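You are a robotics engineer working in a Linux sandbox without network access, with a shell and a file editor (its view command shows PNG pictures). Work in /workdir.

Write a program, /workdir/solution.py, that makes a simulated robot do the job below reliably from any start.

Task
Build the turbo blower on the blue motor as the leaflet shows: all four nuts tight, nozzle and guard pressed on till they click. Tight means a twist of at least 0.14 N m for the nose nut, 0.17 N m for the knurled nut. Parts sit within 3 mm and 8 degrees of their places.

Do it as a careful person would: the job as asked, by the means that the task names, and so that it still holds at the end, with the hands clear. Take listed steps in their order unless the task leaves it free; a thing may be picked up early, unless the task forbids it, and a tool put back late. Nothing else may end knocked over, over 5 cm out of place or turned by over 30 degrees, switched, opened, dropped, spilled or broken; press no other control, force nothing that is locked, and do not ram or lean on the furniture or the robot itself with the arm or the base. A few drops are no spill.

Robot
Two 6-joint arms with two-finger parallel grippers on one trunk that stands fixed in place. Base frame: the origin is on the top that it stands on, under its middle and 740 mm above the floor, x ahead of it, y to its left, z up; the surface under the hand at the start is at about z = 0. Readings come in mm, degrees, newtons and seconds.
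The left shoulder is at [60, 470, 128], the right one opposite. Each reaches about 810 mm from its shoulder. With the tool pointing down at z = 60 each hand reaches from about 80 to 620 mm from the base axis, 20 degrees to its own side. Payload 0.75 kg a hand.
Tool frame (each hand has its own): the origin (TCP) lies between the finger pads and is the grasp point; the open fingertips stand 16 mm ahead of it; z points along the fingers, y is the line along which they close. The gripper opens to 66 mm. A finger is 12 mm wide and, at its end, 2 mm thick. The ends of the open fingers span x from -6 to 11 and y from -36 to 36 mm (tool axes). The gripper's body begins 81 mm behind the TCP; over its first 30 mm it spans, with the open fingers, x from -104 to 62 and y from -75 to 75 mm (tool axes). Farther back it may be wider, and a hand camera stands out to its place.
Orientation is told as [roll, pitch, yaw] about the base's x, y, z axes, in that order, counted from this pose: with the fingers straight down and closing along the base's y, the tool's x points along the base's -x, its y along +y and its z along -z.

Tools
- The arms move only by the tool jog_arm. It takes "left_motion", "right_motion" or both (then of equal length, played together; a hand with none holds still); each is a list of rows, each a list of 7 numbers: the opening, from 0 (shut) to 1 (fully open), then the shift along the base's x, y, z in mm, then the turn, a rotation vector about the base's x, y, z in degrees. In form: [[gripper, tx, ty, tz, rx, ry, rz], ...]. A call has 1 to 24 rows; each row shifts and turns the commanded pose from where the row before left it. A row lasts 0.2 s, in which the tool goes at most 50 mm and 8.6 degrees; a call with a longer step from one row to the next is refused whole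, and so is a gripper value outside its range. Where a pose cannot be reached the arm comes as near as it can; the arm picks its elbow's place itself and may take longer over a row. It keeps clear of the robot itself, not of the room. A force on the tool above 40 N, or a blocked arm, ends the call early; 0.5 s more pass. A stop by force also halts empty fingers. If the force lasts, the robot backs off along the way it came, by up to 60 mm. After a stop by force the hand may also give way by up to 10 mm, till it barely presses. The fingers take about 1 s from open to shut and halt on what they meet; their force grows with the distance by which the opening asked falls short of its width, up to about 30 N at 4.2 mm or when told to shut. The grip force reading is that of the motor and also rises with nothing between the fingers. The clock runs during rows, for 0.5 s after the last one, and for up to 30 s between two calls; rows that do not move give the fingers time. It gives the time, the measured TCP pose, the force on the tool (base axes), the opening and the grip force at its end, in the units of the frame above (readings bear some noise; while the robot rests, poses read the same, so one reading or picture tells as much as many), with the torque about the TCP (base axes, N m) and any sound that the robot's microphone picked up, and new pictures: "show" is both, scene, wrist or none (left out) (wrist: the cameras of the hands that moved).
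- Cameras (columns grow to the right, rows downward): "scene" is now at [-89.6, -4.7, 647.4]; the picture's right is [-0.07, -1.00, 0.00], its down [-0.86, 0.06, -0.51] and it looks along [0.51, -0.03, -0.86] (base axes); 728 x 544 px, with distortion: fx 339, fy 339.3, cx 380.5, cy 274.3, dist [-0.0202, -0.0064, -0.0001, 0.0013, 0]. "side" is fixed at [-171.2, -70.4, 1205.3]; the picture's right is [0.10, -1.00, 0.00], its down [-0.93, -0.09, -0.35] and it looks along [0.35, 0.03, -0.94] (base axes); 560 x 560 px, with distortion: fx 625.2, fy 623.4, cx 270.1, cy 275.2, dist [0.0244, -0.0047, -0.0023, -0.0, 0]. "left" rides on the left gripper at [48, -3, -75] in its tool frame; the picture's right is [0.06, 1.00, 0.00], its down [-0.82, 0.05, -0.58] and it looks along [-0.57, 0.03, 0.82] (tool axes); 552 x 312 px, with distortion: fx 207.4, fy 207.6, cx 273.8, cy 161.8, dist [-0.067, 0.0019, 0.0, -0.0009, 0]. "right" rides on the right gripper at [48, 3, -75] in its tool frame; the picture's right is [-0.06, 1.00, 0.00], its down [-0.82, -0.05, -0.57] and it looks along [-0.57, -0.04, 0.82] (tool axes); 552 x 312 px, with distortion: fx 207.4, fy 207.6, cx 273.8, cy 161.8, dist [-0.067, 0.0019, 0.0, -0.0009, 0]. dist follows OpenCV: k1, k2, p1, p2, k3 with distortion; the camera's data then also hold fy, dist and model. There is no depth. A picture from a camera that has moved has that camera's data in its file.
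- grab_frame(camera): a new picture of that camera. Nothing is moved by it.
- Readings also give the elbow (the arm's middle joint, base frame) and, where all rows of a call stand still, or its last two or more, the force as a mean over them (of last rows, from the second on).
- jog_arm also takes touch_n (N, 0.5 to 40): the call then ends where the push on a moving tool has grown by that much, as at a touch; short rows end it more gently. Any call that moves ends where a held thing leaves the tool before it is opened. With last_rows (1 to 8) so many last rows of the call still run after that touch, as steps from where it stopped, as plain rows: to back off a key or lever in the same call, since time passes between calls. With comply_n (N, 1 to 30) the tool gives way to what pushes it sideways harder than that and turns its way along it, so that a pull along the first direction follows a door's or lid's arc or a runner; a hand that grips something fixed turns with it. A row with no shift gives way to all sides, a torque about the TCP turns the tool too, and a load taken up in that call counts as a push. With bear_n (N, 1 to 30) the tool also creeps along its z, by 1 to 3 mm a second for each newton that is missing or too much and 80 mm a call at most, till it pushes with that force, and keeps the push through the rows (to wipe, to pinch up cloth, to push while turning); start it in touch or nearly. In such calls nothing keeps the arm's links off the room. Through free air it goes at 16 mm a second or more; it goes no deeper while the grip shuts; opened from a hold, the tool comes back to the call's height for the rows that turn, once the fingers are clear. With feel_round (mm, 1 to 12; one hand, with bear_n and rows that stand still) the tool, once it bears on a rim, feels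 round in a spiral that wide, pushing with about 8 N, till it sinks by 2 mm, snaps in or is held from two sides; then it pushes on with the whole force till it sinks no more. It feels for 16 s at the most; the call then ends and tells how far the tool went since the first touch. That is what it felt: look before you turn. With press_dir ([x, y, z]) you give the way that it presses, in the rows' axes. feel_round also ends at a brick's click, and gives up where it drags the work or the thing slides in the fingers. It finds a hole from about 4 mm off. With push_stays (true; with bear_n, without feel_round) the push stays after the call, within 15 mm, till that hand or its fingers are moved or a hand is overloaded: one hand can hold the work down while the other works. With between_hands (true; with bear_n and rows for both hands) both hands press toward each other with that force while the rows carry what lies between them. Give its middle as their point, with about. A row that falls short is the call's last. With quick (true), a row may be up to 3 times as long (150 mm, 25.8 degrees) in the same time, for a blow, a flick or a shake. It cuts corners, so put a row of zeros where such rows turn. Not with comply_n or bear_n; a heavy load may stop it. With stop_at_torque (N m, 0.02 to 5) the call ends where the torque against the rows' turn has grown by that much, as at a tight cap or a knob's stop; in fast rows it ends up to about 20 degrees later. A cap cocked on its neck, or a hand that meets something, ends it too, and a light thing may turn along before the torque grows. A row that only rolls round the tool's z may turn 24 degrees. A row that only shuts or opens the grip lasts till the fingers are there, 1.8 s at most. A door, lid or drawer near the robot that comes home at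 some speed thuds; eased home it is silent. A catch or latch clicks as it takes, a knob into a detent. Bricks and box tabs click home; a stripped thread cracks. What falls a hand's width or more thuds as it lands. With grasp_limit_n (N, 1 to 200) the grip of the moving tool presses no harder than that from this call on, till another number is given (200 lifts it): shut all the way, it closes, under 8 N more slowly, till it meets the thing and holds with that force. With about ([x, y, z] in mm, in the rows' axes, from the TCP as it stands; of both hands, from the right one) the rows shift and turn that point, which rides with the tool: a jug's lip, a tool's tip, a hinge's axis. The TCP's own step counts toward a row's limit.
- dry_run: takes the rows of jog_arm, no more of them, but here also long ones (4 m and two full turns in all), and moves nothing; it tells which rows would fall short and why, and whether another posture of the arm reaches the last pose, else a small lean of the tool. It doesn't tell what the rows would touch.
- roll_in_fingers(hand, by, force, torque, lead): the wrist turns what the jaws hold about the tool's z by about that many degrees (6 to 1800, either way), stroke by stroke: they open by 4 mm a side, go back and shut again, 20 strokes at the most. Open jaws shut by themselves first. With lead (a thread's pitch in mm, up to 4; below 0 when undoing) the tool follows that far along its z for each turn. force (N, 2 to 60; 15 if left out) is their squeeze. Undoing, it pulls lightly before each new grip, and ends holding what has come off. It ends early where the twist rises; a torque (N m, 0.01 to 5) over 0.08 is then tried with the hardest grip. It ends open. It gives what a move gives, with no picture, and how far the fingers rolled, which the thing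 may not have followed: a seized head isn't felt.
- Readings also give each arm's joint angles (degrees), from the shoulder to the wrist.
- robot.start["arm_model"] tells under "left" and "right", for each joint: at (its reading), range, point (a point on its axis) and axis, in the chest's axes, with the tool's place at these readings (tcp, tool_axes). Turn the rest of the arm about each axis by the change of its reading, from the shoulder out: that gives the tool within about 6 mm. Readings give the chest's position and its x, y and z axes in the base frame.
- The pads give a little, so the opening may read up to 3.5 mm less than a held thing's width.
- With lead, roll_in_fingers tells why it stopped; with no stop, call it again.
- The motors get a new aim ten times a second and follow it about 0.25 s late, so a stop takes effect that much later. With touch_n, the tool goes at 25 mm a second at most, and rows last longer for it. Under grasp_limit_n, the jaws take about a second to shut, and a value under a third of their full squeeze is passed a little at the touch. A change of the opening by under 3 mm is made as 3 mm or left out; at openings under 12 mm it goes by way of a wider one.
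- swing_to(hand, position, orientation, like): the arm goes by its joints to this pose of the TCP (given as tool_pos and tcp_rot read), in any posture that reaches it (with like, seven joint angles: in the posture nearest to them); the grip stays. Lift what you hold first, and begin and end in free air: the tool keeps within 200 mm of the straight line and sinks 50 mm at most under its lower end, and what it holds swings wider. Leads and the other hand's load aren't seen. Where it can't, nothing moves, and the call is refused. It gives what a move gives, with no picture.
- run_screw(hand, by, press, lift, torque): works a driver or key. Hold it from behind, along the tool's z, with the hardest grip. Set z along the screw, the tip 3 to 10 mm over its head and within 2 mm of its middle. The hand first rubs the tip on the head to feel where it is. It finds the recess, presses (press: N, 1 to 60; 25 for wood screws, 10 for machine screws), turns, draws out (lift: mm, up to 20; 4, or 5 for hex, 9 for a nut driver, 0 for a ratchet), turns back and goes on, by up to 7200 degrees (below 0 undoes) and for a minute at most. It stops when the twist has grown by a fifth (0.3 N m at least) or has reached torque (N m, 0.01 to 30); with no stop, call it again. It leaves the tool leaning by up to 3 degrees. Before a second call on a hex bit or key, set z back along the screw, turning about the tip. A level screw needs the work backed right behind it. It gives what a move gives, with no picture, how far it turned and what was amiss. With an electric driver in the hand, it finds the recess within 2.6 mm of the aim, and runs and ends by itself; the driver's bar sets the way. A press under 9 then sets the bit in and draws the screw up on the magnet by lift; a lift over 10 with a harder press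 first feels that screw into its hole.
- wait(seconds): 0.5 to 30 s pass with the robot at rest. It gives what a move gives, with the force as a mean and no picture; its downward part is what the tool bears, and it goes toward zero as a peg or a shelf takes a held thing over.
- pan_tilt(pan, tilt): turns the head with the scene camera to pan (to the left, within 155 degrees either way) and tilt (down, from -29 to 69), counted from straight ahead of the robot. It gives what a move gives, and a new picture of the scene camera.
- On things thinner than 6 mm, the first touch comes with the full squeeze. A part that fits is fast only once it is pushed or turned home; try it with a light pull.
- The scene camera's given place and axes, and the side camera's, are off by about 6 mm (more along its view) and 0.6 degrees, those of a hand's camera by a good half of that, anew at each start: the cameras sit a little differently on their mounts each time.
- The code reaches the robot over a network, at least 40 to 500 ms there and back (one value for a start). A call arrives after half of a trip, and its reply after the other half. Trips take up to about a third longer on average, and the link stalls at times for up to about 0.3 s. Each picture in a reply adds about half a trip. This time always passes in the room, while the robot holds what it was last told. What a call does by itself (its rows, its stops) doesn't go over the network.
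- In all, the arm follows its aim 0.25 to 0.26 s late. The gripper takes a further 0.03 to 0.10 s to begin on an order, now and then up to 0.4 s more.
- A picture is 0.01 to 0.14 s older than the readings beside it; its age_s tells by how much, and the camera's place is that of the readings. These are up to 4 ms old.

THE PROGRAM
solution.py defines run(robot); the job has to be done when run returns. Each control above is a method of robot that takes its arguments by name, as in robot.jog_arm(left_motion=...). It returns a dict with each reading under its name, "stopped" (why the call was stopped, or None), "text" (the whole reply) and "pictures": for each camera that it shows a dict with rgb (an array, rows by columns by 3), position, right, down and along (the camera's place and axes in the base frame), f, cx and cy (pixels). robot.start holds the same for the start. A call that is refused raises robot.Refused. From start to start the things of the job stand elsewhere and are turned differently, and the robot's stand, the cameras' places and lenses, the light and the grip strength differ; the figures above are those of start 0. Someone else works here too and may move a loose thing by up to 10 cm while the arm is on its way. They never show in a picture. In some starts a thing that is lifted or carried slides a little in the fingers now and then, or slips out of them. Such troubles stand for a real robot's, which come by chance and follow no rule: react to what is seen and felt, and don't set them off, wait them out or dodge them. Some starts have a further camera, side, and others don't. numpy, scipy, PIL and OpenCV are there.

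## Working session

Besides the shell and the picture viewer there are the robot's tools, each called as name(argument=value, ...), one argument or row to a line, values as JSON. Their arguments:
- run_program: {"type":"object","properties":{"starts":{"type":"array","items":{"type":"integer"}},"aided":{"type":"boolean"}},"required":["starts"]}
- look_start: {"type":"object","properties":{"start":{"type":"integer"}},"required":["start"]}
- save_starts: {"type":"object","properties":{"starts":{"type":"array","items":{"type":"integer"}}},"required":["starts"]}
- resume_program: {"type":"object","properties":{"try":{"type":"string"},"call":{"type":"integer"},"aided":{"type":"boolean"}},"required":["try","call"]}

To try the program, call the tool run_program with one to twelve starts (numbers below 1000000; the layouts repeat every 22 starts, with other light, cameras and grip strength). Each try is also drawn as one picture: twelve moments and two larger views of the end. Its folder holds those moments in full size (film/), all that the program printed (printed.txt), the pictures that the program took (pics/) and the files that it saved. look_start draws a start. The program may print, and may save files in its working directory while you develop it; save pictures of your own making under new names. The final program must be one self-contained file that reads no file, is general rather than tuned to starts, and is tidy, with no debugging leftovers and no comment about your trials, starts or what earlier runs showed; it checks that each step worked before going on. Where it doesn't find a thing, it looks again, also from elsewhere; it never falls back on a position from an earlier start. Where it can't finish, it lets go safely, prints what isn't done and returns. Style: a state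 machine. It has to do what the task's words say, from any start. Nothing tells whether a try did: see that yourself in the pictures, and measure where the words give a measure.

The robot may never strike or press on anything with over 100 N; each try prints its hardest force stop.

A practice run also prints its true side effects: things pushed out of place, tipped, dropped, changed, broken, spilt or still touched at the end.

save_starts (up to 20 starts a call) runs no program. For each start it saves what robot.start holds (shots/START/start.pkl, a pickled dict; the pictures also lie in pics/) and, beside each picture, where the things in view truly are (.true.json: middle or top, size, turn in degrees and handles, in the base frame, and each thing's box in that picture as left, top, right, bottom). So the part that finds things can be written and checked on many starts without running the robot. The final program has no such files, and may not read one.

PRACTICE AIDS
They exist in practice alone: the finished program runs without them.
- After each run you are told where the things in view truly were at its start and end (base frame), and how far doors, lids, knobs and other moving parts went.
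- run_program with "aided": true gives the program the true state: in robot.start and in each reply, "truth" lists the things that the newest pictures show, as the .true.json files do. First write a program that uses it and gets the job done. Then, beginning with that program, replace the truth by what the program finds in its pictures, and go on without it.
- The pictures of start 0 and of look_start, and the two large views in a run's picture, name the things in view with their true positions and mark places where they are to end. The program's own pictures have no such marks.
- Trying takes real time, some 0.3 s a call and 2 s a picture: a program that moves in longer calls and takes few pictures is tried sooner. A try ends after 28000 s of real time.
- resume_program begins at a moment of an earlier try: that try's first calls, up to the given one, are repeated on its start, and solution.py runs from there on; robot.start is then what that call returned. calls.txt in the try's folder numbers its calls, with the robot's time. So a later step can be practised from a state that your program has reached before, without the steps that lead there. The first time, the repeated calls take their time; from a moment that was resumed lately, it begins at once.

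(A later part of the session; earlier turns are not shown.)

```bash
cd /workdir && cat src/f_room.py src/j_find.py
```

```text
# ---------------------------------------------------------------- the room and the ways through it

def solid(points):
    """The upright cylinder or box round these points: x, y, the way of a side, half sides, radius, bottom, top."""
    flat = points[:, :2].astype(np.float32)
    middle, sides, angle = cv2.minAreaRect(flat)
    centre, radius = cv2.minEnclosingCircle(flat)
    heights = points[:, 2].min(), points[:, 2].max()
    if np.pi * radius ** 2 < sides[0] * sides[1]:
        return [*centre, 1, 0, 0, 0, radius, *heights]
    return [*middle, *spokes(angle)[:2], sides[0] / 2, sides[1] / 2, 0, *heights]


def distances(solids, points):
    """From each point to each solid; negative inside."""
    x, y, cos, sin, half_x, half_y, radius, bottom, top = solids.T.astype(np.float32)
    points = points.astype(np.float32)[..., None]
    dx, dy = points[..., 0, :] - x, points[..., 1, :] - y
    a, b = np.abs(dx * cos + dy * sin) - half_x, np.abs(dy * cos - dx * sin) - half_y
    flat = np.hypot(np.maximum(a, 0), np.maximum(b, 0)) + np.minimum(np.maximum(a, b), 0) - radius
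    rise = np.maximum(bottom - points[..., 2, :], points[..., 2, :] - top)
    return np.hypot(np.maximum(flat, 0), np.maximum(rise, 0)) + np.minimum(np.maximum(flat, rise), 0)


def hand_balls(opening):
    """Balls (x, y, z, radius) that fill the hand, in the tool's frame."""
    finger = [((0, 3.5, 7), 1.2, 14.5, 1.6), ((-2, 3, 8), 3.3, 8, 2.7), ((-3.5, 7), 5.8, 0, 4.4), ((-6, 7), 8.5, -10, 6.3),
              ((-11, 7), 12, -22, 8.5), ((-16, 9), 15.5, -36, 10), ((-19, 0, 17), 17, -50, 11.5), ((-12, 8), 17, -64, 12)]
    balls = [(x, side * (opening / 2 + y), z, radius) for xs, y, z, radius in finger for x in xs for side in (-1, 1)]
    balls += [(x, y, -87, 17) for x in (-13, 13) for y in (-62, -41, -20, 0, 20, 41, 62)]
    balls += [(48, 0, -79, 12), (33, 0, -82, 6), (-88, -10, -110, 25), (-88, 10, -110, 25), (-50, 0, -118, 14),
              (0, 0, -120, 35), (0, 0, -160, 38), (0, 0, -200, 38)]
    return np.array(balls, float)


def load_balls(kind, hold):
    """Points all over a held part, as balls without a radius."""
    points = np.concatenate([np.concatenate([hull, hull[::2] - (hull[::2] - hull.mean(0)) * (0.55, 0.55, 0)])
                             for hull in kind.hulls])
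    return np.c_[carry(hold, points), np.zeros(len(points))]


def placed(frames, balls):
    return np.einsum("...ij,nj->...ni", frames[..., :3, :3], balls[:, :3]) + frames[..., None, :3, 3]


def gaps(solids, frames, balls):
    """For each pose of these balls, the least room that they have; the fingers' ends may come close to the bench."""
    centres = placed(frames, balls)
    gap = (centres[..., 2] - balls[:, 3] + 7 * (balls[:, 3] < 5)).min(-1)
    if centres.size and len(solids):
        low, high = centres.reshape(-1, 3).min(0), centres.reshape(-1, 3).max(0)
        near = solids[distances(solids, (low + high) / 2) < norm(high - low) / 2 + 50]
        if len(near):
            gap = np.minimum(gap, (distances(near, centres).min(-1) - balls[:, 3]).min(-1))
    return gap


TRUNK_HULLS = [drum(34, z, z + 100) - (0.2 * z + 10, 0, 0) for z in range(0, 700, 100)]
ROBOT_HULLS = [drum(56, 0, 30), *TRUNK_HULLS[:2]] + [
    hull + (*shoulder[:2], 0) for shoulder in SHOULDERS.values()
    for hull in (drum(110, 0, 22), drum(68, 0, 170), block((-200, 0), (-62, 62), (0, 80)))]
MOTOR_HULLS = [drum(PLATE_RADIUS + 0.5, -13, 0), drum(64, -PLATE_HEIGHT, -13),
               block((-86, 86), (-86, 86), (-PLATE_HEIGHT, 12 - PLATE_HEIGHT))]
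SPIKE_HULLS = [drum(4, 0, SHAFT_TOP)] + [carry(stud, drum(4.5, 0, STUD_TOP)) for stud in STUDS]


RACK_HULL = block((-23, 23), (-126, 126), (0, 10))
LEAFLET_HULL = np.concatenate([block((x,), (-214, 214), (z,)) for x, z in ((0, 0), (134, 270), (196, 0))])
LEAFLET_STAIRS = [block((134 * low / 270, 196), (-214, 214), (0, low + 30)) for low in range(0, 270, 30)]


class Room:
    """What is known to stand on the bench."""

    def __init__(self):
        self.motor = self.rack = self.leaflet = None
        self.loose, self.built = [], []

    def screens(self):
        """What hides the bench and has no loose part in front of it."""
        return ([carry(self.motor, MOTOR_HULLS[0]), carry(self.leaflet, LEAFLET_HULL)]
                + [hull for thing in self.built for hull in thing.hulls])

    def fixtures(self):
        return ROBOT_HULLS + [carry(self.motor, hull) for hull in MOTOR_HULLS + SPIKE_HULLS] + [carry(self.rack, RACK_HULL)]

    def solids(self, without=None):
        hulls = self.fixtures() + TRUNK_HULLS[2:] + [carry(self.leaflet, hull) for hull in LEAFLET_STAIRS]
        hulls += self.all_hulls(without)
        if without and without.level:
            hulls[len(ROBOT_HULLS)] -= 7 * UP  # the fingers' ends may come close to the plate for a part that lies on it
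        return np.array([solid(hull) for hull in hulls])

    def all_hulls(self, without=None):
        return [hull for thing in self.loose + self.built if thing is not without for hull in thing.hulls]


def sight_gaps(solids, points, eyes):
    """How widely the lines of sight from points to eyes pass the solids."""
    ways = eyes - points
    lengths = np.minimum(np.array([12, 26, 42, 60, 80, 105, 135]), norm(ways)[..., None])
    return distances(solids, points[..., None, :] + unit(ways)[..., None, :] * lengths[..., None]).min((-1, -2))


class Blocked(Exception):
    """There is no way to do what was planned."""


def raised(arm, joints, level, aside=(0, 0)):
    """The same posture with the tool at this level or above, drawn in if the arm would be stretched."""
    tool = arm.tool_at(joints)
    if tool[2, 3] >= level and not any(aside):
        return joints
    tool = shift(*aside, max(level - tool[2, 3], 0)) @ tool
    wrist = tool[:3, 3] - HAND * tool[:3, 2] - SHOULDERS[arm.side]
    excess = norm(wrist[:2]) - np.sqrt(max(595 ** 2 - wrist[2] ** 2, 1))
    return np.clip(arm.solve(shift(*-max(excess, 0) * unit(wrist[:2])) @ tool), JOINT_LOW, JOINT_HIGH)


def spaced(arm, corners, pace):
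    """Joint angles along straight lines through the corners, one set to a row, starting and ending gently."""
    fine = np.concatenate([np.linspace(a, b, 24) for a, b in zip(corners, corners[1:])])
    tools = arm.tool_at(fine)
    turns = np.degrees(Rotation.from_matrix(tools[1:, :3, :3] @ np.swapaxes(tools[:-1, :3, :3], 1, 2)).magnitude())
    steps = np.maximum(norm(np.diff(tools[:, :3, 3], axis=0)), np.maximum(5.4 * turns, 4 * np.abs(np.diff(fine, axis=0)).max(1)))
    way = np.r_[0, np.cumsum(steps + 1e-6)]
    marks = [0.0]
    while marks[-1] < way[-1]:
        marks.append(marks[-1] + min(pace, 14 + 0.8 * marks[-1], 8 + 0.4 * (way[-1] - marks[-1])))
    return np.stack([np.interp(np.array(marks) * way[-1] / marks[-1], way, angles) for angles in fine.T], 1)


def ways(arm, start, goal):
    """The corners of ways between two postures: up, across and down at rising levels, and then roundabout ones."""
    for level in (0, 70, 110, 150, 190, 230, 270, 320):
        yield [start, raised(arm, start, level), raised(arm, goal, level), goal]
    random = np.random.default_rng(0)
    for spread in np.linspace(25, 90, 50):
        level, aside = random.uniform(160, 320), random.normal(0, spread, (2, 2)) * random.choice((0, 1, 1), (2, 1))
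        yield [start, raised(arm, start, level, aside[0]), raised(arm, goal, level, aside[1]), goal]


def route(arm, solids, goal, balls, margin, pace):
    """The first way to these joint angles that keeps the margin, or near its ends as much of it as there is."""
    best, most = None, -np.inf
    for number, corners in enumerate(ways(arm, arm.goal - arm.trim, goal)):
        elbow, wrist, tools = chain(arm.side, spaced(arm, corners, 12) + arm.offsets)
        forearm = elbow + (wrist - elbow) * np.linspace(0.1, 0.9, 5)[:, None, None]
        gap = np.minimum(gaps(solids, tools, balls), distances(solids, forearm).min((0, 2)) - 36)
        from_ends = [norm(tools[:, :3, 3] - tools[end, :3, 3]) for end in (0, -1)]
        needed = np.minimum(margin, np.minimum(gap[0] + 0.1 * from_ends[0], gap[-1] + 0.1 * from_ends[1]) - 3)
        spare = (gap - needed).min()
        if spare > most and (spare >= 0 or gap.min() > min(gap[0], gap[-1], 6) - 2):
            best, most = corners, spare
        if most >= (0 if number < 7 else -5):
            break
    if best is None:
        raise Blocked("no clear way for the %s arm" % arm.side)
    return spaced(arm, best, pace)[1:]
# ---------------------------------------------------------------- finding the loose parts by their paint and outline

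LIKENESS = {  # for a part of each paint, how much a pixel of each paint speaks for it
    Paint.SILVER: (-0.7, -0.12, 1, 0.6, -0.5, -0.3, -0.2, -0.5),
    Paint.BLACK: (-0.8, -0.12, 0.1, 1, -0.5, -0.5, -0.5, -0.5),
    Paint.RED: (-1, -0.12, -0.2, -0.2, 1, 0.3, -0.5, -0.5),
    Paint.ORANGE: (-1, -0.12, -0.2, 0.1, 0.3, 1, 0.3, -0.5),
    Paint.BRASS: (-1, -0.12, 0.5, 0.3, -0.5, 0.1, 1, 0.5),
    Paint.YELLOW: (-0.3, -0.12, -0.3, 0, -0.5, 0.2, 0.7, 1)}
GREYS = (Paint.SILVER, Paint.BLACK)
BORDER = 5


def silhouette(view, kind, frame):
    """How much of each pixel a part covers, in a piece of the picture with a border; and that piece's first pixel."""
    mirrors_the_bench = kind is SLEEVE and frame[2, 2] > 0.9
    outlines = [view.pixels(carry(frame, hull)) for hull in ([drum(7.6, 14, 14.6)] if mirrors_the_bench else kind.hulls)]
    corner = np.floor(np.concatenate(outlines).min(0)).astype(int) - BORDER
    size = np.ceil(np.concatenate(outlines).max(0)).astype(int) - corner + BORDER + 1
    fine = np.zeros(3 * size[::-1], np.float32)
    for outline in outlines:
        cv2.fillConvexPoly(fine, cv2.convexHull(np.rint(3 * (outline - corner) + 1).astype(np.int32)), 1)
    return cv2.resize(fine, tuple(size), interpolation=cv2.INTER_AREA), corner


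def window(paint, corner, shape):
    """A piece of a picture's paints; what lies outside the picture is hidden."""
    return cv2.warpAffine(paint, np.array([[1.0, 0, -corner[0]], [0, 1, -corner[1]]]), tuple(map(int, shape[::-1])),
                          flags=cv2.INTER_NEAREST, borderValue=int(Paint.HIDDEN))


def best_cover(view, paint, kind, frame, reach):
    """Shift a part by up to so many pixels till it best covers its own paint: the score and the pose."""
    mask, corner = silhouette(view, kind, frame)
    evidence = np.float32(LIKENESS[kind.paint])[window(paint, corner - reach, np.add(mask.shape, 2 * reach))]
    sums = cv2.matchTemplate(evidence, mask, cv2.TM_CCORR)
    offset = np.argwhere(sums >= sums.max() - 0.01)
    offset = offset[len(offset) // 2][::-1] - reach
    middle = carry(frame, kind.middle)
    return sums.max(), shift(*view.on_level(view.pixels(middle) + offset, middle[2])[0] - middle) @ frame


def covers(view, paint, kind, rest, pixel, reach, level):
    """A part that rests in one way near a pixel, at all its turns: scores and poses, the best first."""
    spot = view.on_level(pixel, level + carry(kind.resting(rest), kind.middle)[2])[0]
    yaws = range(0, 360, 360 if kind.round and rest is UPRIGHT else 15)
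    odds = 1 if rest is UPRIGHT or kind is NOSE_NUT else 0.95 if kind is VANE else 0.7
    guesses = [best_cover(view, paint, kind, shift(z=level) @ kind.resting(rz(yaw) @ rest, *spot[:2]), reach) for yaw in yaws]
    guesses = [best_cover(view, paint, kind, frame, 4) for _, frame in sorted(guesses, key=lambda guess: -guess[0])[:6]]
    return sorted([(odds * score, frame) for score, frame in guesses], key=lambda guess: -guess[0])


def best_part(view, paint, kinds, blob, level):
    """The part that best explains a blob of pixels."""
    centre, half = blob.mean(0), np.ptp(blob, axis=0).max() / 2
    best, most = None, 0
    for kind, rest in [(kind, rest) for kind in kinds for rest in kind.rests]:
        size = kind.radius * view.scale(view.on_level(centre, level + kind.height / 2)[0])
        if 0.06 * size ** 2 < len(blob) < 25 * size ** 2 and size < 260:
            reach = int(np.clip(half - size, 0, 90) + 0.8 * size + 2)
            score, frame = covers(view, paint, kind, rest, centre, reach, level)[0]
            if score > most:
                best, most = Thing(kind, frame, level), score
    return best


class Looks:
    """What a picture has of a thing: the share of it in sight, how well its paint fills that, the share of bare bench
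    in it and around it, and the contrast there."""

    def __init__(self, view, paint, thing):
        mask, corner = silhouette(view, thing.kind, thing.pose)
        piece = window(paint, corner, mask.shape)
        near, far = (cv2.dilate(mask, np.ones((2 * by + 1,) * 2)) > 0.5 * mask.max() for by in (1, BORDER - 1))
        seen = mask * (piece != Paint.HIDDEN)
        self.shown = seen.sum() / mask.sum()
        self.fill = (np.take(LIKENESS[thing.kind.paint], piece) * seen).sum() / (seen.sum() + 1e-6)
        self.bare = mask[piece == Paint.BENCH].sum() / mask.sum()
        self.apart = np.mean(piece[far & ~near] == Paint.BENCH)
        light = window(view.colour[..., 1], corner, mask.shape)[near & (piece != Paint.HIDDEN)]
        self.contrast = np.ptp(np.log(np.percentile(light, (4, 96)) + 0.03)) if light.size else 0.0
        if thing.kind.paint in GREYS:
            self.credible = self.shown > 0.55 and self.apart > 0.55 and self.fill > 0.35 and self.contrast > 0.4
            self.credible &= np.mean(piece[mask > 0.5] >= Paint.RED) < 0.15
        else:
            self.credible = self.shown > 0.25 and self.apart > 0.2 and self.fill > 0.55


def sight_parts(view, paint, level=0.0):
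    """The parts that rest on a level, from a picture's paints in which all that is not loose is hidden."""
    paint, blobs, things = paint.copy(), [], []
    for own in LIKENESS:
        count, labels, stats, centres = cv2.connectedComponentsWithStats((paint == own).astype(np.uint8))
        scales = view.scale(view.on_level(centres, level + 10))
        blobs += [(area, own, np.argwhere(labels == i)[:, ::-1]) for i, area in enumerate(stats[:, 4] / scales ** 2)
                  if i and stats[i, 4] > 5 and 35 < area < 40000 and scales[i] > 0.3]
    for _, own, blob in sorted(blobs, key=lambda entry: (entry[1] in GREYS and entry[0] < 900, -entry[0])):
        kinds = [kind for kind in KINDS if LIKENESS[kind.paint][own] >= 0.5 or {own, kind.paint} == set(GREYS)]
        least = max(5, 0.15 * len(blob))
        while len(blob := blob[paint[blob[:, 1], blob[:, 0]] == own]) > least:
            thing = best_part(view, paint, kinds, blob, level)
            looks = thing and Looks(view, paint, thing)
            if not thing or not looks.credible:
                break
            thing.clarity = view.scale(thing.middle) * looks.shown ** 2
            things.append(thing)
            paint[view.cover(thing.hulls, 2, onto=0 * view.covered) > 0] = Paint.HIDDEN
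    return things


def find_white(view, paint, length, depth, open_behind):
    """A white strip that lies roughly along y with the bench around it, or with none behind it: a score and its pose."""
    step, rim = 2.5, 16
    places = np.stack(np.meshgrid(np.arange(150, 720, step), np.arange(-400, 700, step), 6.0, indexing="ij"), -1)[:, :, 0]
    laid = cv2.remap(paint, view.pixels(places).astype(np.float32), None, cv2.INTER_NEAREST, borderValue=int(Paint.HIDDEN))
    rows, columns = int(0.3 * length / step), int((length / 2 + 2 * rim) / step)
    evidence = np.pad(np.float32((-1, 0, 1, 0, 0, 0, 0, 0))[laid], [(rows, rows), (columns, columns)])
    local = step * np.moveaxis(np.mgrid[-rows:rows + 1, -columns:columns + 1], 0, -1)
    finds = []
    for yaw in np.arange(-24.0, 25):
        x, y = np.moveaxis(local @ rz(yaw)[:2, :2], -1, 0)
        inside = (np.abs(x) < depth / 2) & (np.abs(y) < length / 2)
        near = (x > -depth / 2 - rim) & (x < depth / 2 + rim * (not open_behind)) & (np.abs(y) < length / 2 + rim)
        sums = cv2.matchTemplate(evidence, np.float32(2 * inside - 1) * near, cv2.TM_CCORR) / near.sum()
        finds.append((sums.max(), pose(rz(yaw), places[np.unravel_index(sums.argmax(), sums.shape)] * (1, 1, 0))))
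    return max(finds, key=lambda find: find[0])


def doubt_of(thing):
    """How many mm off a thing's place may be."""
    return 7 + min(3 / (thing.clarity + 1e-6), 12) + 0.1 * thing.kind.radius


def bench_paints(room, view):
    """A picture's paints with all hidden that cannot be a loose part on the bench."""
    paint = paints(view.colour)
    rows, columns = paint.shape
    x, y, _ = view.on_level(np.mgrid[2:columns:4, 2:rows:4].T.reshape(-1, 2), 15).T
    beyond = ((x < -72) | (x > 680) | (np.abs(y) > 640)).reshape(len(range(2, rows, 4)), -1)
    hidden = cv2.resize(beyond.astype(np.uint8), (columns, rows), interpolation=cv2.INTER_NEAREST) | view.covered
    hidden = view.cover(room.screens(), 2, onto=hidden)
    behind = view.cover(room.fixtures(), 2, onto=hidden)
    paint[(hidden > 0) | ((behind > 0) & (paint < Paint.RED))] = Paint.HIDDEN
    return paint


def plate_paints(room, view):
    """The same for the motor's plate, whose grey counts as the ground."""
    paint = paints(view.colour)
    paint[paint < Paint.RED] = Paint.BENCH
    over = view.cover([carry(room.motor, drum(PLATE_RADIUS - 2, 0, 12))], 0, onto=0 * view.covered)
    paint[(over == 0) | (view.cover([hull for thing in room.built for hull in thing.hulls], 4) > 0)] = Paint.HIDDEN
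    return paint


def level_paints(room, view, level):
    return plate_paints(room, view) if level else bench_paints(room, view)


def furnish(room, view):
    """Find the leaflet and the rack in a picture from the head."""
    paint = paints(view.colour)
    paint[view.cover(ROBOT_HULLS + [carry(room.motor, hull) for hull in MOTOR_HULLS + SPIKE_HULLS], 1) > 0] = Paint.HIDDEN
    leaflet_score, strip = find_white(view, paint, 420, 30, True)
    room.leaflet = strip @ shift(-12)
    paint[view.cover([carry(room.leaflet, LEAFLET_HULL)], 2) > 0] = Paint.HIDDEN
    rack_score, room.rack = find_white(view, paint, 250, 50, False)
    return min(leaflet_score, rack_score) > 0.55


def renew(view, paint, old, new):
    """Take over a new sighting of a known part, but keep the way it lies unless the picture speaks against that."""
    score, frame = best_cover(view, paint, old.kind, old.pose, int((doubt_of(old) + doubt_of(new)) * view.scale(old.middle)))
    same = new.kind is old.kind and score > 0.97 * best_cover(view, paint, new.kind, new.pose, 1)[0]
    old.kind, old.pose, old.clarity = new.kind, frame if same else new.pose, new.clarity


def vanished(view, paint, thing):
    scale = view.scale(thing.middle)
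    if not (0.35 < scale < 4 and view.shows(view.pixels(thing.middle))):
        return False
    ghost = Thing(thing.kind, best_cover(view, paint, thing.kind, thing.pose, int(doubt_of(thing) * scale))[1])
    return Looks(view, paint, ghost).bare > (0.35 if thing.kind is CASING else 0.8)


def take_stock(room, view, level=0.0):
    """Bring the list of the loose parts on a level up to date from a picture; return its paints."""
    paint = level_paints(room, view, level)
    unmatched, fresh = [thing for thing in room.loose if thing.level == level], []
    for new in sorted(sight_parts(view, paint, level), key=lambda thing: -thing.kind.radius):
        alike = [old for old in unmatched if old.kind.paint is new.kind.paint and abs(old.kind.radius - new.kind.radius) < 3]
        old = min(alike, key=lambda old: norm(old.middle - new.middle), default=None)
        if old and norm(old.middle - new.middle) < max(doubt_of(old) + doubt_of(new), 1.4 * new.kind.radius):
            unmatched.remove(old)
            if new.clarity > 0.8 * old.clarity or norm(old.middle - new.middle) > doubt_of(new):
                renew(view, paint, old, new)
        elif new.clarity > 0.05:
            fresh.append(new)
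    room.loose = [thing for thing in room.loose if thing not in unmatched or not vanished(view, paint, thing)]
    for new in fresh:
        larger = [hull for old in room.loose if old.kind.radius > new.kind.radius + 3 and
                  (LIKENESS[old.kind.paint][new.kind.paint] >= 0.5 or {old.kind.paint, new.kind.paint} <= set(GREYS))
                  for hull in old.hulls]
        twin = any(old.kind.paint is new.kind.paint and norm(old.middle - new.middle) < 14 for old in room.loose)
        if not twin and view.shows(view.pixels(new.middle), view.cover(larger, int(8 * view.scale(new.middle)), 0 * view.covered)):
            room.loose.append(new)
    return paint


def lookout(arms, room, points, worths, reaches, without=None):
    """The arm and the tool's pose from which a hand's camera sees the most of these points, by their worth."""
    points = points[np.random.default_rng(0).choice(len(points), 100, p=worths / worths.sum())]
    solids, choices = room.solids(without), [Choice()]
    for arm in arms:
        tools = looking_at(arm, room.solids(), np.tile(points, (20, 1)), reaches, 1.5, 28)[:160]
        if len(tools):
            cameras, lens = tools @ arm.mount, arm.first_view
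            local = placed(np.linalg.inv(cameras), points)
            seen = lens.shows(lens.lens(local)) & (local[..., 2] > 40) & (norm(local) < 1.3 * reaches[1])
            seen = seen * np.clip(sight_gaps(solids, points, cameras[:, None, :3, 3]) / 6, 0, 1)
            costs = arm.strain(tools) / 20 + (tilt_of(tools) / 200) ** 2 - seen.mean(1)
            choices.append(Choice(costs.min(), arm, tools[costs.argmin()]))
    if min(choices).arm is None:
        raise Blocked("no hand can look there")
    return min(choices)
```

```bash
cd /workdir && cat devlog.py devtruth.py devexp.py devtail.py exp_k.py tr.py
```

```text
import pickle as _pk, os as _os, time as _tm, glob as _gl
class Logged:
    def __init__(s,robot):
        s._r=robot; s.Refused=robot.Refused; s._f=open('log.pkl','wb'); s._seen=set(); s.n=0
        s.truth=[]; s.start=robot.start; s._put('start',{},robot.start,0)
    def _put(s,name,kw,r,dt):
        new=sorted(set(_gl.glob('pics/*.png'))-s._seen); s._seen|=set(new)
        if r.get('pictures'): s.truth=r.get('truth',[])
        d=dict(r); P={}
        for c,p in (r.get('pictures') or {}).items():
            f=[x for x in new if x.endswith('_'+c+'.png')]
            P[c]={k:v for k,v in p.items() if k!='rgb'}; P[c]['file']=f[-1] if f else None; p['file']=P[c]['file']
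        d['pictures']=P
        _pk.dump(dict(n=s.n,name=name,kw=kw,r=d,dt=dt),s._f); s._f.flush()
    def note(s,tag,**kw):
        _pk.dump(dict(n=s.n,name='note',tag=tag,kw=kw),s._f); s._f.flush()
    def __getattr__(s,name):
        def call(**kw):
            t=_tm.time(); r=getattr(s._r,name)(**kw); s.n+=1; s._put(name,kw,r,_tm.time()-t); return r
        return call
TRUE_NAMES={'foil bearing':BEARING,'thrust collar':COLLAR,'small impeller':IMPELLER,'spacer sleeve':SLEEVE,'diffuser vane':VANE,'scroll casing':CASING,'nose nut':NOSE_NUT,'knurled nut':KNURLED_NUT,'inlet nozzle':NOZZLE,'inlet guard':GUARD}
def true_thing(t):
    k=TRUE_NAMES[t['name']]; x,y,z=t['centre']; yaw=t['yaw']
    if k is CASING: x,y=t['handles'][0][:2]; yaw+=90
    if t['tilt']>45 and t['tilt']<135: R=rz(yaw)@k.rests[-1]
    else: R=rz(yaw)
    T=k.resting(R,x,y); T[2,3]+=t['foot_top_z'][0] if t['foot_top_z'][0]>3 or t['foot_top_z'][0]<-3 else 0
    return Thing(k,T,3)
class Dev(Builder):
    def stop(s): return len(s.steps)<=CFG.get('until',-1) or s.state.name in CFG.get('stop','').split(',')
import pickle, traceback, io, os, time
np.set_printoptions(precision=1,suppress=True,linewidth=200)
_G=globals()
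def _named():
    d={}
    for k,v in list(_G.items()):
        if isinstance(v,type) and v.__module__==_G.get('__name__') or isinstance(v,Kind): d[id(v)]=('g',k)
    for i,s in enumerate(STEPS):
        d.setdefault(id(s),('s',i))
        for j,x in enumerate(s.seats): d.setdefault(id(x),('seat',(i,j)))
    for s in State: d[id(s)]=('e',s.name)
    return d
class _P(pickle.Pickler):
    def persistent_id(s,o):
        if o is s.robot: return ('r',0)
        if isinstance(o,np.ndarray) and o.ndim==3 and o.size>1e5: return ('none',0)
        return s.names.get(id(o))
class _U(pickle.Unpickler):
    def persistent_load(s,p):
        return {'g':lambda:_G[p[1]],'s':lambda:STEPS[p[1]],'seat':lambda:STEPS[p[1][0]].seats[p[1][1]],'e':lambda:State[p[1]],'r':lambda:s.robot,'none':lambda:None}[p[0]]()
def dump_state(b,f):
    import gzip
    with gzip.open(f,'wb',1) as h: p=_P(h); p.robot=b.robot; p.names=_named(); p.dump({k:v for k,v in b.__dict__.items() if not callable(v) or k=='robot'})
def load_state(b,f):
    import gzip
    with gzip.open(f,'rb') as h: u=_U(h); u.robot=b.robot; b.__dict__.update(u.load())
LOG=None
_view_init=View.__init__
def _vi(s,p): _view_init(s,p); s.pic={k:v for k,v in p.items() if k!='rgb'}
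View.__init__=_vi
def _true(kind,at,gate=60):
    T=[x for x in LOG.truth if TRUE_NAMES.get(x['name']) is kind and norm(np.array(x['centre'][:2])-at[:2])<gate]
    if not T: return ''
    x=min(T,key=lambda x:norm(np.array(x['centre'])-at)); return 'TRUE c%s z%s yaw %.0f tilt %.0f'%(np.array(x['centre']),np.array(x['foot_top_z']),x['yaw'],x['tilt'])
_depth=[0]
def _logged_fit(name):
    f=_G[name]
    def g(view,*a,**k):
        _depth[0]+=1
        try: r=f(view,*a,**k)
        finally: _depth[0]-=1
        if _depth[0] or not LOG: return r
        if name=='examine': kind,fit=r; ref=a[1].pose
        else: kind,fit=a[0],r; ref=view.tool@a[1] if name=='in_hand' else a[1]
        LOG.note('fit',fn=name,kind=kind.name,pic=view.pic,cam=view.pose,tool=getattr(view,'tool',None),pose=fit.pose,share=fit.share,count=fit.count,ref=ref,covered=np.packbits(view.covered),truth=LOG.truth,both=[(x.pose,x.share) for x in getattr(fit,'both',())])
        both=getattr(fit,'both',None); mid=carry(fit.pose,kind.middle)
        print('   %s %s share %.2f n %d seen %.2f'%(name,kind.name,fit.share,fit.count,fit.seen),untwist(inv(ref)@fit.pose),'near %.2f far %.2f %s'%(both[0].share,both[1].share,untwist(inv(ref)@both[1].pose)) if both else '','at',mid,_true(kind,mid))
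        return r
    _G[name]=g
for _n in ('sharpen','in_hand','examine','on_motor'): _logged_fit(_n)
_stock=take_stock
def take_stock(room,view,level=0.0):
    before=list(room.loose); r=_stock(room,view,level); sh=lambda t:'%s%s%s'%(t.kind.name.split()[-1],'' if t.upright else '~',t.middle[:2].round().astype(int))
    d=['+'+sh(t) for t in room.loose if t not in before]+['-'+sh(t) for t in before if t not in room.loose]
    if d: print('   stock',view.pic.get('file'),*d)
    return r
_send=Arm.send
def _s(arm,rows,look=False,**o):
    try: return _send(arm,rows,look,**o)
    finally:
        b=BUILDER; extra=''
        if b.hold is not None and b.arm is arm and b.choice is not None and b.state.name not in('GRASP',): extra='rel %s'%untwist(inv(b.choice.part)@arm.tool@b.hold)
        elif b.state.name=='GRASP': extra='rel %s'%untwist(inv(b.choice.tool)@arm.tool)
        elif b.state.name in('TIGHTEN','PRESS'): extra='tips %s tw %.2f rolled %.0f'%(carry(inv(b.choice.part)@arm.tool,(1,0,14)),arm.twist,arm.rolled)
        else: extra='at %s'%arm.tool[:3,3].round()
        r=arm.reply
        print('     #%d %s rows %d w %.1f gf %.0f F %s %s %s %s'%(LOG.n,arm.side[0],len(rows),arm.width,r[arm.side+'_grip_force'],np.round(r[arm.side+'_contact_force']),extra,o or '',(r['stopped'] or '').replace('; the commanded pose is now the measured one','')[:150]),r.get('heard') or '',r.get('the %s tool went since the first touch'%arm.side,''))
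Arm.send=_s
def run(robot):
    global LOG,BUILDER
    import sys
    out=sys.stdout; sys.stdout=open('trace.txt','w',buffering=1)
    LOG=robot=Logged(robot); b=BUILDER=Dev.__new__(Dev); troubles=[]
    if CFG.get('ckpt'):
        b.robot=robot; load_state(b,CFG['ckpt']); robot.n=CFG['call']
        for a in b.arms: a.read(robot.start)
    else: b.__init__(robot)
    try:
        while b.state is not State.DONE:
            dump_state(b,'ck_%04d_%s.pkl'%(robot.n,b.state.name))
            print('#%d %s %s left %d cpu %.0f'%(robot.n,b.state.name,b.step.kind.name if b.steps else '',len(b.steps),time.process_time()))
            if b.stop(): break
            n=b.setbacks; b.state=b.one() if hasattr(b,'one') else b.advance()
            if b.setbacks>n: print('!!',b.trouble); troubles.append('#%d %s'%(robot.n,b.trouble[:40]))
    except Exception:
        traceback.print_exc(file=sys.stdout); traceback.print_exc(limit=-2,file=out)
    sys.stdout=out; print('end',b.state.name,'left',len(b.steps),'built',len(b.room.built),'calls',robot.n,troubles[:5],len(troubles))
def jac(h,q):
    T=forward(h,q); J=[]
    for i in range(6):
        U=forward(h,q+np.eye(6)[i]*0.01); J.append(np.r_[(U[:3,3]-T[:3,3])/1000/np.radians(0.01),turn_vector(U[:3,:3]@T[:3,:3].T)/0.01])
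    return np.array(J)
class Dev(Builder):
    def stop(s): return False
    def one(s):
        np.set_printoptions(precision=2)
        arm=s.arms[0]; spot=carry(s.room.motor,(-40,55,0)); out=unit((spot-SHOULDERS['left'])*(1,1,0))
        for tilt,kw in ((0,1.0),(15,1.0),(15,0.4),(-10,0.6)):
            R=turn(np.cross(out,UP)*tilt)@rz(bearing_of(out)+90)@DOWN
            T=pose(R,spot)@shift(-3,0,-16)
            s.go(arm,shift(z=15)@T,0); arm.slide(shift(z=4)@T,4); arm.settle(shift(z=4)@T,FINGERTIPS,1,2); arm.slide(shift(z=-1)@T,2)
            q0=arm.joints.copy(); aim0=inverse('left',arm.aim)
            for F in (0,8,16,24,30,36):
                tau=jac('left',q0)@np.r_[0,0,-F,np.cross(arm.tool[:3,:3]@(3,0,16)/1000,(0,0,-F))]
                q=arm.solve(shift(z=-1)@T)+arm.trim+tau/np.array([10,10,10,kw,kw,kw])
                try: arm.follow(np.linspace(arm.goal,q,4)[1:],rest=2)
                except Halted as e: print('RES halted'); break
                r=arm.reply
                print('RES',tilt,kw,F,'dev',inverse('left',arm.aim)-arm.joints,'dq',arm.joints-q0,'tau',tau[[1,2,4]],'F',np.round([out@r['left_contact_force'],r['left_contact_force'][2]]),'tip',np.round([out@(carry(arm.tool,(3,0,16))-spot),carry(arm.tool,(3,0,16))[2]-spot[2]],1))
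            arm.fix_aim(); arm.slide(shift(z=20)@T,4)
        return State.DONE
import sys,re
from u import rundir
# tr.py run [states whose calls are shown] [from] [to]
show=sys.argv[2].split(',') if len(sys.argv)>2 else []; lo=int(sys.argv[3]) if len(sys.argv)>3 else 0; hi=int(sys.argv[4]) if len(sys.argv)>4 else 1e9
st='';n=0
for l in open(rundir(sys.argv[1])+'/trace.txt'):
    l=l.rstrip()
    m=re.match(r'\s*#(\d+)',l)
    if m: n=int(m.group(1))
    if l.startswith('#'): st=l.split()[1]
    if not lo<=n<=hi: continue
    if l.startswith('#') and not(st in show or 'all' in show or st in('APPROACH','SEARCH','RECOVER')): continue
    if l.startswith('     #') and not(st in show or 'all' in show): continue
    print(re.sub(r' +',' ',l).replace('[ ','[').replace(' ]',']'))
```

```bash
cd /workdir && cat src/g_cal.py; cat exp_lie.py; ls; ls runs | tail -30; cat ts.py vs.py ed.py
```

```text
# ---------------------------------------------------------------- finding the motor, and the arms' errors by it

def grid_of(half, step):
    marks = np.arange(-(half // step), half // step + 1) * step
    return np.stack([*np.meshgrid(marks, marks), np.zeros((len(marks),) * 2)], -1).reshape(-1, 3)


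def shifted(frame, offsets):
    frames = np.repeat(frame[None], len(offsets), 0)
    frames[:, :3, 3] += offsets
    return frames


def find_plate(view, guess, half, depths=(0,)):
    """The motor's slotted plate within so many mm of a guess: first its rim, then its slots, then both together."""
    frames = shifted(guess, np.concatenate([grid_of(half, 3) + depth * UP for depth in depths]))
    scores = edge_scores(view, Edges.circle(PLATE_RADIUS, 0, GREY, 14), frames)
    best = Fit(guess)
    for _ in range(4):
        rim = frames[scores.argmax()]
        scores[norm(frames[:, :3, 3] - rim[:3, 3]) < 9] = -1
        turned = np.concatenate([shifted(rim @ pose(rz(yaw)), grid_of(6, 2)) for yaw in range(-24, 25, 2)])
        start = turned[edge_scores(view, SLOT_EDGES[::3], turned).argmax()]
        fit = fit_shape(view, PLATE, start, PLATE_SPREAD, (6, 6, 5, 4, 3, 2, 1.5, 1.5))
        best = max(best, fit, key=lambda f: f.share)
        if best.share > 0.85:
            break
    return best


PLATE_SPREAD = np.array([8, 8, 12, 4, 4, 4])
MOUNT_SPREAD = np.array([3, 3, 3, 0.4, 0.4, 0.4])
ARM_SPREAD = np.r_[np.full(6, 2.0), MOUNT_SPREAD]


def weighting(information, spread, floor):
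    """The matrix that scales a pose's error by how well a fit has told it."""
    covariance = np.linalg.inv(information + 0.01 * np.eye(6)) * np.outer(spread, spread) + np.diag(np.square(floor))
    return np.linalg.cholesky(np.linalg.inv(covariance)).T


def looking_at(arm, solids, targets, reaches, strain, room):
    """Easy poses of the tool, with so much room round the hand, in each of which its camera has a target in sight."""
    random, size = np.random.default_rng(0), len(targets)
    yaw, pitch, roll = random.uniform((-150, -50, -35), (150, 65, 35), (size, 3)).T
    tools = np.tile(np.eye(4), (size, 1, 1))
    tools[:, :3, :3] = about(2, yaw) @ about(1, pitch) @ about(0, roll) @ DOWN
    sight = np.c_[random.uniform((-0.7, -0.45), (0.7, -0.2), (size, 2)), np.ones(size)]
    spot = carry(arm.mount, unit(sight) * random.uniform(*reaches, (size, 1)))
    tools[:, :3, 3] = targets - np.einsum("nij,nj->ni", tools[:, :3, :3], spot)
    tools = tools[arm.strain(tools) < strain]
    return tools[gaps(solids, tools, hand_balls(FULL_OPENING)) > room]


class Calibration:
    """The joints' zero errors, the cameras' seats and the motor's place, from views of the plate and the fingers."""

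    def __init__(self, arms, room):
        self.arms, self.room = arms, room
        self.first_guess = untwist(room.motor)[[0, 1, 5]]
        self.unknowns = np.zeros(27)  # per arm six joints and six for the camera, then the motor's x, y and yaw
        self.plates, self.fingers = [], []

    def unpack(self, unknowns, arm):
        own = unknowns[12 * self.arms.index(arm):][:12] * ARM_SPREAD
        x, y, yaw = self.first_guess + unknowns[24:] * (8, 8, 2)
        return own[:6], arm.nominal_mount @ twist(own[6:]), pose(rz(yaw), (x, y, PLATE_HEIGHT))

    def plate_errors(self, unknowns, arm, joints, seen):
        offsets, mount, motor = self.unpack(unknowns, arm)
        errors = inv(motor) @ forward(arm.side, joints + offsets) @ mount @ seen
        return np.c_[errors[:, :3, 3], Rotation.from_matrix(errors[:, :3, :3]).as_rotvec(degrees=True)]

    def residuals(self, unknowns):
        parts = [unknowns]
        for arm in self.arms:
            own = [entry[1:] for entry in self.plates if entry[0] is arm]
            if own:
                joints, seen, weights = map(np.array, zip(*own))
                parts.append(np.einsum("nij,nj->ni", weights, self.plate_errors(unknowns, arm, joints, seen)).ravel())
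        for arm, seat, weight in self.fingers:
            parts.append(weight @ untwist(inv(self.unpack(unknowns, arm)[1]) @ seat))
        return np.concatenate(parts)

    def solve(self):
        self.unknowns = least_squares(self.residuals, self.unknowns, 3)
        for arm in self.arms:
            arm.offsets, arm.mount, self.room.motor = self.unpack(self.unknowns, arm)

    def count(self, arm):
        return sum(entry[0] is arm for entry in self.plates)

    def add_plate(self, arm, view):
        fit = find_plate(view, self.room.motor, *((18,) if self.count(arm) > 2 else (66, (-24, -12, 0, 12, 24))))
        if fit.share > 0.7 and fit.count > 90:
            weight = weighting(fit.information, PLATE_SPREAD, (0.15, 0.15, 0.15, 0.06, 0.06, 0.04))
            self.plates.append((arm, view.joints, inv(view.pose) @ fit.pose, weight))
            self.solve()

    def add_fingers(self, arm, views):
        """In the mean of several pictures only the fingers are sharp, and they show where the camera sits."""
        view = copy.copy(views[0])
        view.colour, view.pose = np.mean([v.colour for v in views], 0), np.eye(4)
        fingers = Drawing(finger_edges(arm.width).moved(inv(arm.mount)))
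        fit = fit_shape(view, fingers, np.eye(4), MOUNT_SPREAD, (8, 7, 6, 5, 4, 3, 2, 1.5), covered=0 * view.covered)
        if fit.share > 0.6:
            weight = weighting(fit.information, MOUNT_SPREAD, (0.12, 0.12, 0.12, 0.01, 0.01, 0.01))
            self.fingers.append((arm, arm.mount @ inv(fit.pose), weight))
            self.solve()

    def viewpoints(self, arm, count):
        """Postures that see the whole plate and tell the most, the first of them from well above it."""
        tools = looking_at(arm, self.room.solids(), np.tile(self.room.motor[:3, 3], (6000, 1)), (170, 380), 0.5, 45)
        seen = np.linalg.inv(tools @ arm.mount) @ self.room.motor
        eyes = np.linalg.inv(seen)[:, :3, 3]
        lens = arm.first_view
        keep = (lens.shows(lens.lens(placed(seen, PLATE.fixed.points[::5]))).mean(1) > 0.72) & (unit(eyes)[:, 2] > 0.7)
        keep &= tools[:, 1, 3] * np.sign(SHOULDERS[arm.side][1]) > -150
        joints, seen, height = arm.solve(tools[keep]), seen[keep], tools[keep, 2, 3]
        distance, steep = norm(eyes[keep]), unit(eyes[keep])[:, 2]
        slopes = np.stack([self.plate_errors(self.unknowns + 1e-3 * e, arm, joints, seen) for e in np.eye(27)], -1) / 1e-3
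        slopes /= np.outer(0.5 + (distance / 250) ** 2 / 2, (0.2, 0.2, 0.3, 0.12, 0.12, 0.06))[..., None]
        chosen, information = [], np.eye(27)
        for turn_number in range(count):
            gain = np.linalg.slogdet(information + np.swapaxes(slopes, 1, 2) @ slopes)[1]
            gain[chosen] = 0
            chosen.append((gain if turn_number else steep + np.minimum(height, 290) / 300).argmax())
            information = information + slopes[chosen[-1]].T @ slopes[chosen[-1]]
        tour = chosen[:1]
        while len(tour) < count:
            tour.append(min(set(chosen) - set(tour), key=lambda i: norm(joints[i] - joints[tour[-1]])))
        return arm.tool_at(joints[tour])
class Dev(Builder):
    def stop(s): return False
    def one(s):
        thing=s.thing; G=GRIPS[VANE]; arm=s.arms[0]; s.arm=arm
        trials=[(sl,over,sq) for over,sq in ((4,10),(8,10),(4,200),(8,200),(4,5),(1,10)) for sl in (30,40,50)]
        s.inspect(s.go(arm,s.planner(thing).take().tool@shift(z=-BACK_OFF),42,look=True))
        for sl,over,sq in trials:
            best=None
            for st in stances(VANE,thing.pose):
                T=st@G.tools[G.lengthwise&G.plain]; T=kept_above(T,30,0); c=arm.strain(T)+abs(tilt_of(T)-max(sl,6))/3
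                if best is None or c.min()<best[0]: best=(c.min(),T[c.argmin()])
            T=best[1]
            ok=s.inspect(s.go(arm,T@shift(z=-45),40,look=True)); before=thing.middle
            best=None
            for st in stances(VANE,thing.pose):
                U=kept_above(st@G.tools[G.lengthwise&G.plain],30,0); c=remoteness(U,T)
                if best is None or c.min()<best[0]: best=(c.min(),U[c.argmin()])
            T=best[1]
            arm.slide(shift(z=14)@T,8); arm.settle(shift(z=14)@T,FINGERTIPS,1.5,3); arm.slide(shift(z=-over)@T,4)
            z0=(arm.tool-T)[:3,3]
            arm.grip(0,sq); w=arm.width; z1=(arm.tool-T)[:3,3]
            
            w2=arm.width
            w3=0
            try:
                if w2>20: arm.slide(shift(z=20)@T,4); arm.slide(shift(z=20)@T@twist([0,0,0,0,0,15]),4); w3=arm.width; arm.slide(T,4)
            except Halted: pass
            print('RES tilt %.0f over %d sq %d'%(tilt_of(T),over,sq),ok,z0,z1,'w',w,w2,w3)
            arm.grip(40,200); arm.slide(T@shift(z=-45),8); s.inspect(arm.look())
        return State.DONE
an1.py
an2.py
an3.py
ba5.pkl
build.py
cal1.py
cal2.py
cal8.pkl
cal8r.pkl
ck.py
cmpfit.py
col1.py
col2.py
cv0.py
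det1.pkl
det1.py
det2.py
det3.py
det4.py
det5.py
det6.py
devexp.py
devlog.py
devtail.py
devtruth.py
ds.py
dv.py
ed.py
ef.py
exp.py
exp1.py
exp2.py
exp_k.py
exp_lie.py
exp_vane.py
fing.py
fits.py
fp.pkl
kin.py
m1.py
m2.py
m6.pkl
mount8.pkl
o1.txt
o2.txt
pics
pics.py
plantest.py
runs
shots
showfit.py
simple.py
slip.py
solution.py
src
src_025
srv.py
srv2.pkl
srv2.py
srv3.pkl
srv3.py
start0
stiff.py
stiff2.py
sv2.pkl
sv2.py
t.py
t1.py
t2.py
t3.py
t4.py
tr.py
ts.py
u.py
v
vs.py
vs2.py
023_start2
023_start20
023_start5
023_start7
023_start8
024_start0
024_start3
025_start0
025_start1
025_start2
025_start3
025_start4
025_start5
025_start6
025_start7
026_start5
027_start5
028_start0
028_start1
028_start10
028_start11
028_start17
028_start2
028_start4
028_start5
028_start6
028_start7
028_start8
028_start9
029_start2
import sys,re,glob
import numpy as np
for d in sorted(glob.glob('runs/%03d_start*'%int(sys.argv[1]))):
    L=open(d+'/trace.txt').read().split('\n')
    for i,l in enumerate(L):
        if re.match(r'#\d+ TIGHTEN',l):
            j=i+1
            while not L[j].startswith(('#','!!')): j+=1
            out=[]; last=None
            for x in L[i+1:j]:
                m=re.search(r' w ([\d.]+) gf (\d+).*tips \[([^\]]*)\] tw (\S+) rolled (\S+)',x)
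                if not m: continue
                w,gf,t,tw,r=m.groups(); t=np.array(t.split(),float); r=int(r)
                if last is not None and r>last+3: out.append('%d:%s%s%s'%(r-last,tw.replace('0.','.'),'T' if 'torque grew' in x else 'L' if 'left the' in x else 'F' if 'stopped' in x else '','(%.0f,%.0f w%s)'%(t[0],t[1],w) if np.hypot(*t[:2])>2.5 else ''))
                last=r
            k=j
            while k<len(L) and not re.search('on_motor|^!!',L[k]): k+=1
            print(d[-2:],l.split()[0],l.split()[2],L[i+1].split()[1],'calls',j-i,' '.join(out),'->',re.sub(' +',' ',L[k][L[k].find('share'):])[:150] if 'on_motor' in L[k] else L[k][:60])
import sys,re,glob
import numpy as np
# vane slot table: per attempt, rel pose after settle and after each stretch
tot=0;ok=0;first=0;nv=0
for d in sorted(glob.glob('runs/%03d_start*'%int(sys.argv[1]))):
    L=open(d+'/trace.txt').read().split('\n'); row=[]
    for i,l in enumerate(L):
        if re.match(r'#\d+ SLOT',l):
            j=i+1
            while not L[j].startswith(('#','!!')): j+=1
            nh=sum('in_hand' in x for x in L[i+1:j]); fail=L[j].startswith('!!')
            row.append('%s:%s'%(l.split()[0],'F' if fail else nh)); tot+=2 if fail else nh+1; ok+=not fail
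    print(d.split('_')[-1],*row)
print(ok,tot)
def sub(f,a,b):
    f='/workdir/'+f; s=open(f).read(); assert s.count(a)==1,(f,s.count(a),a); open(f,'w').write(s.replace(a,b))
def between(f,a,b,new):
    f='/workdir/'+f; s=open(f).read(); i=s.index(a); j=s.index(b,i+1) if b else len(s); open(f,'w').write(s[:i]+new+s[j:])
```

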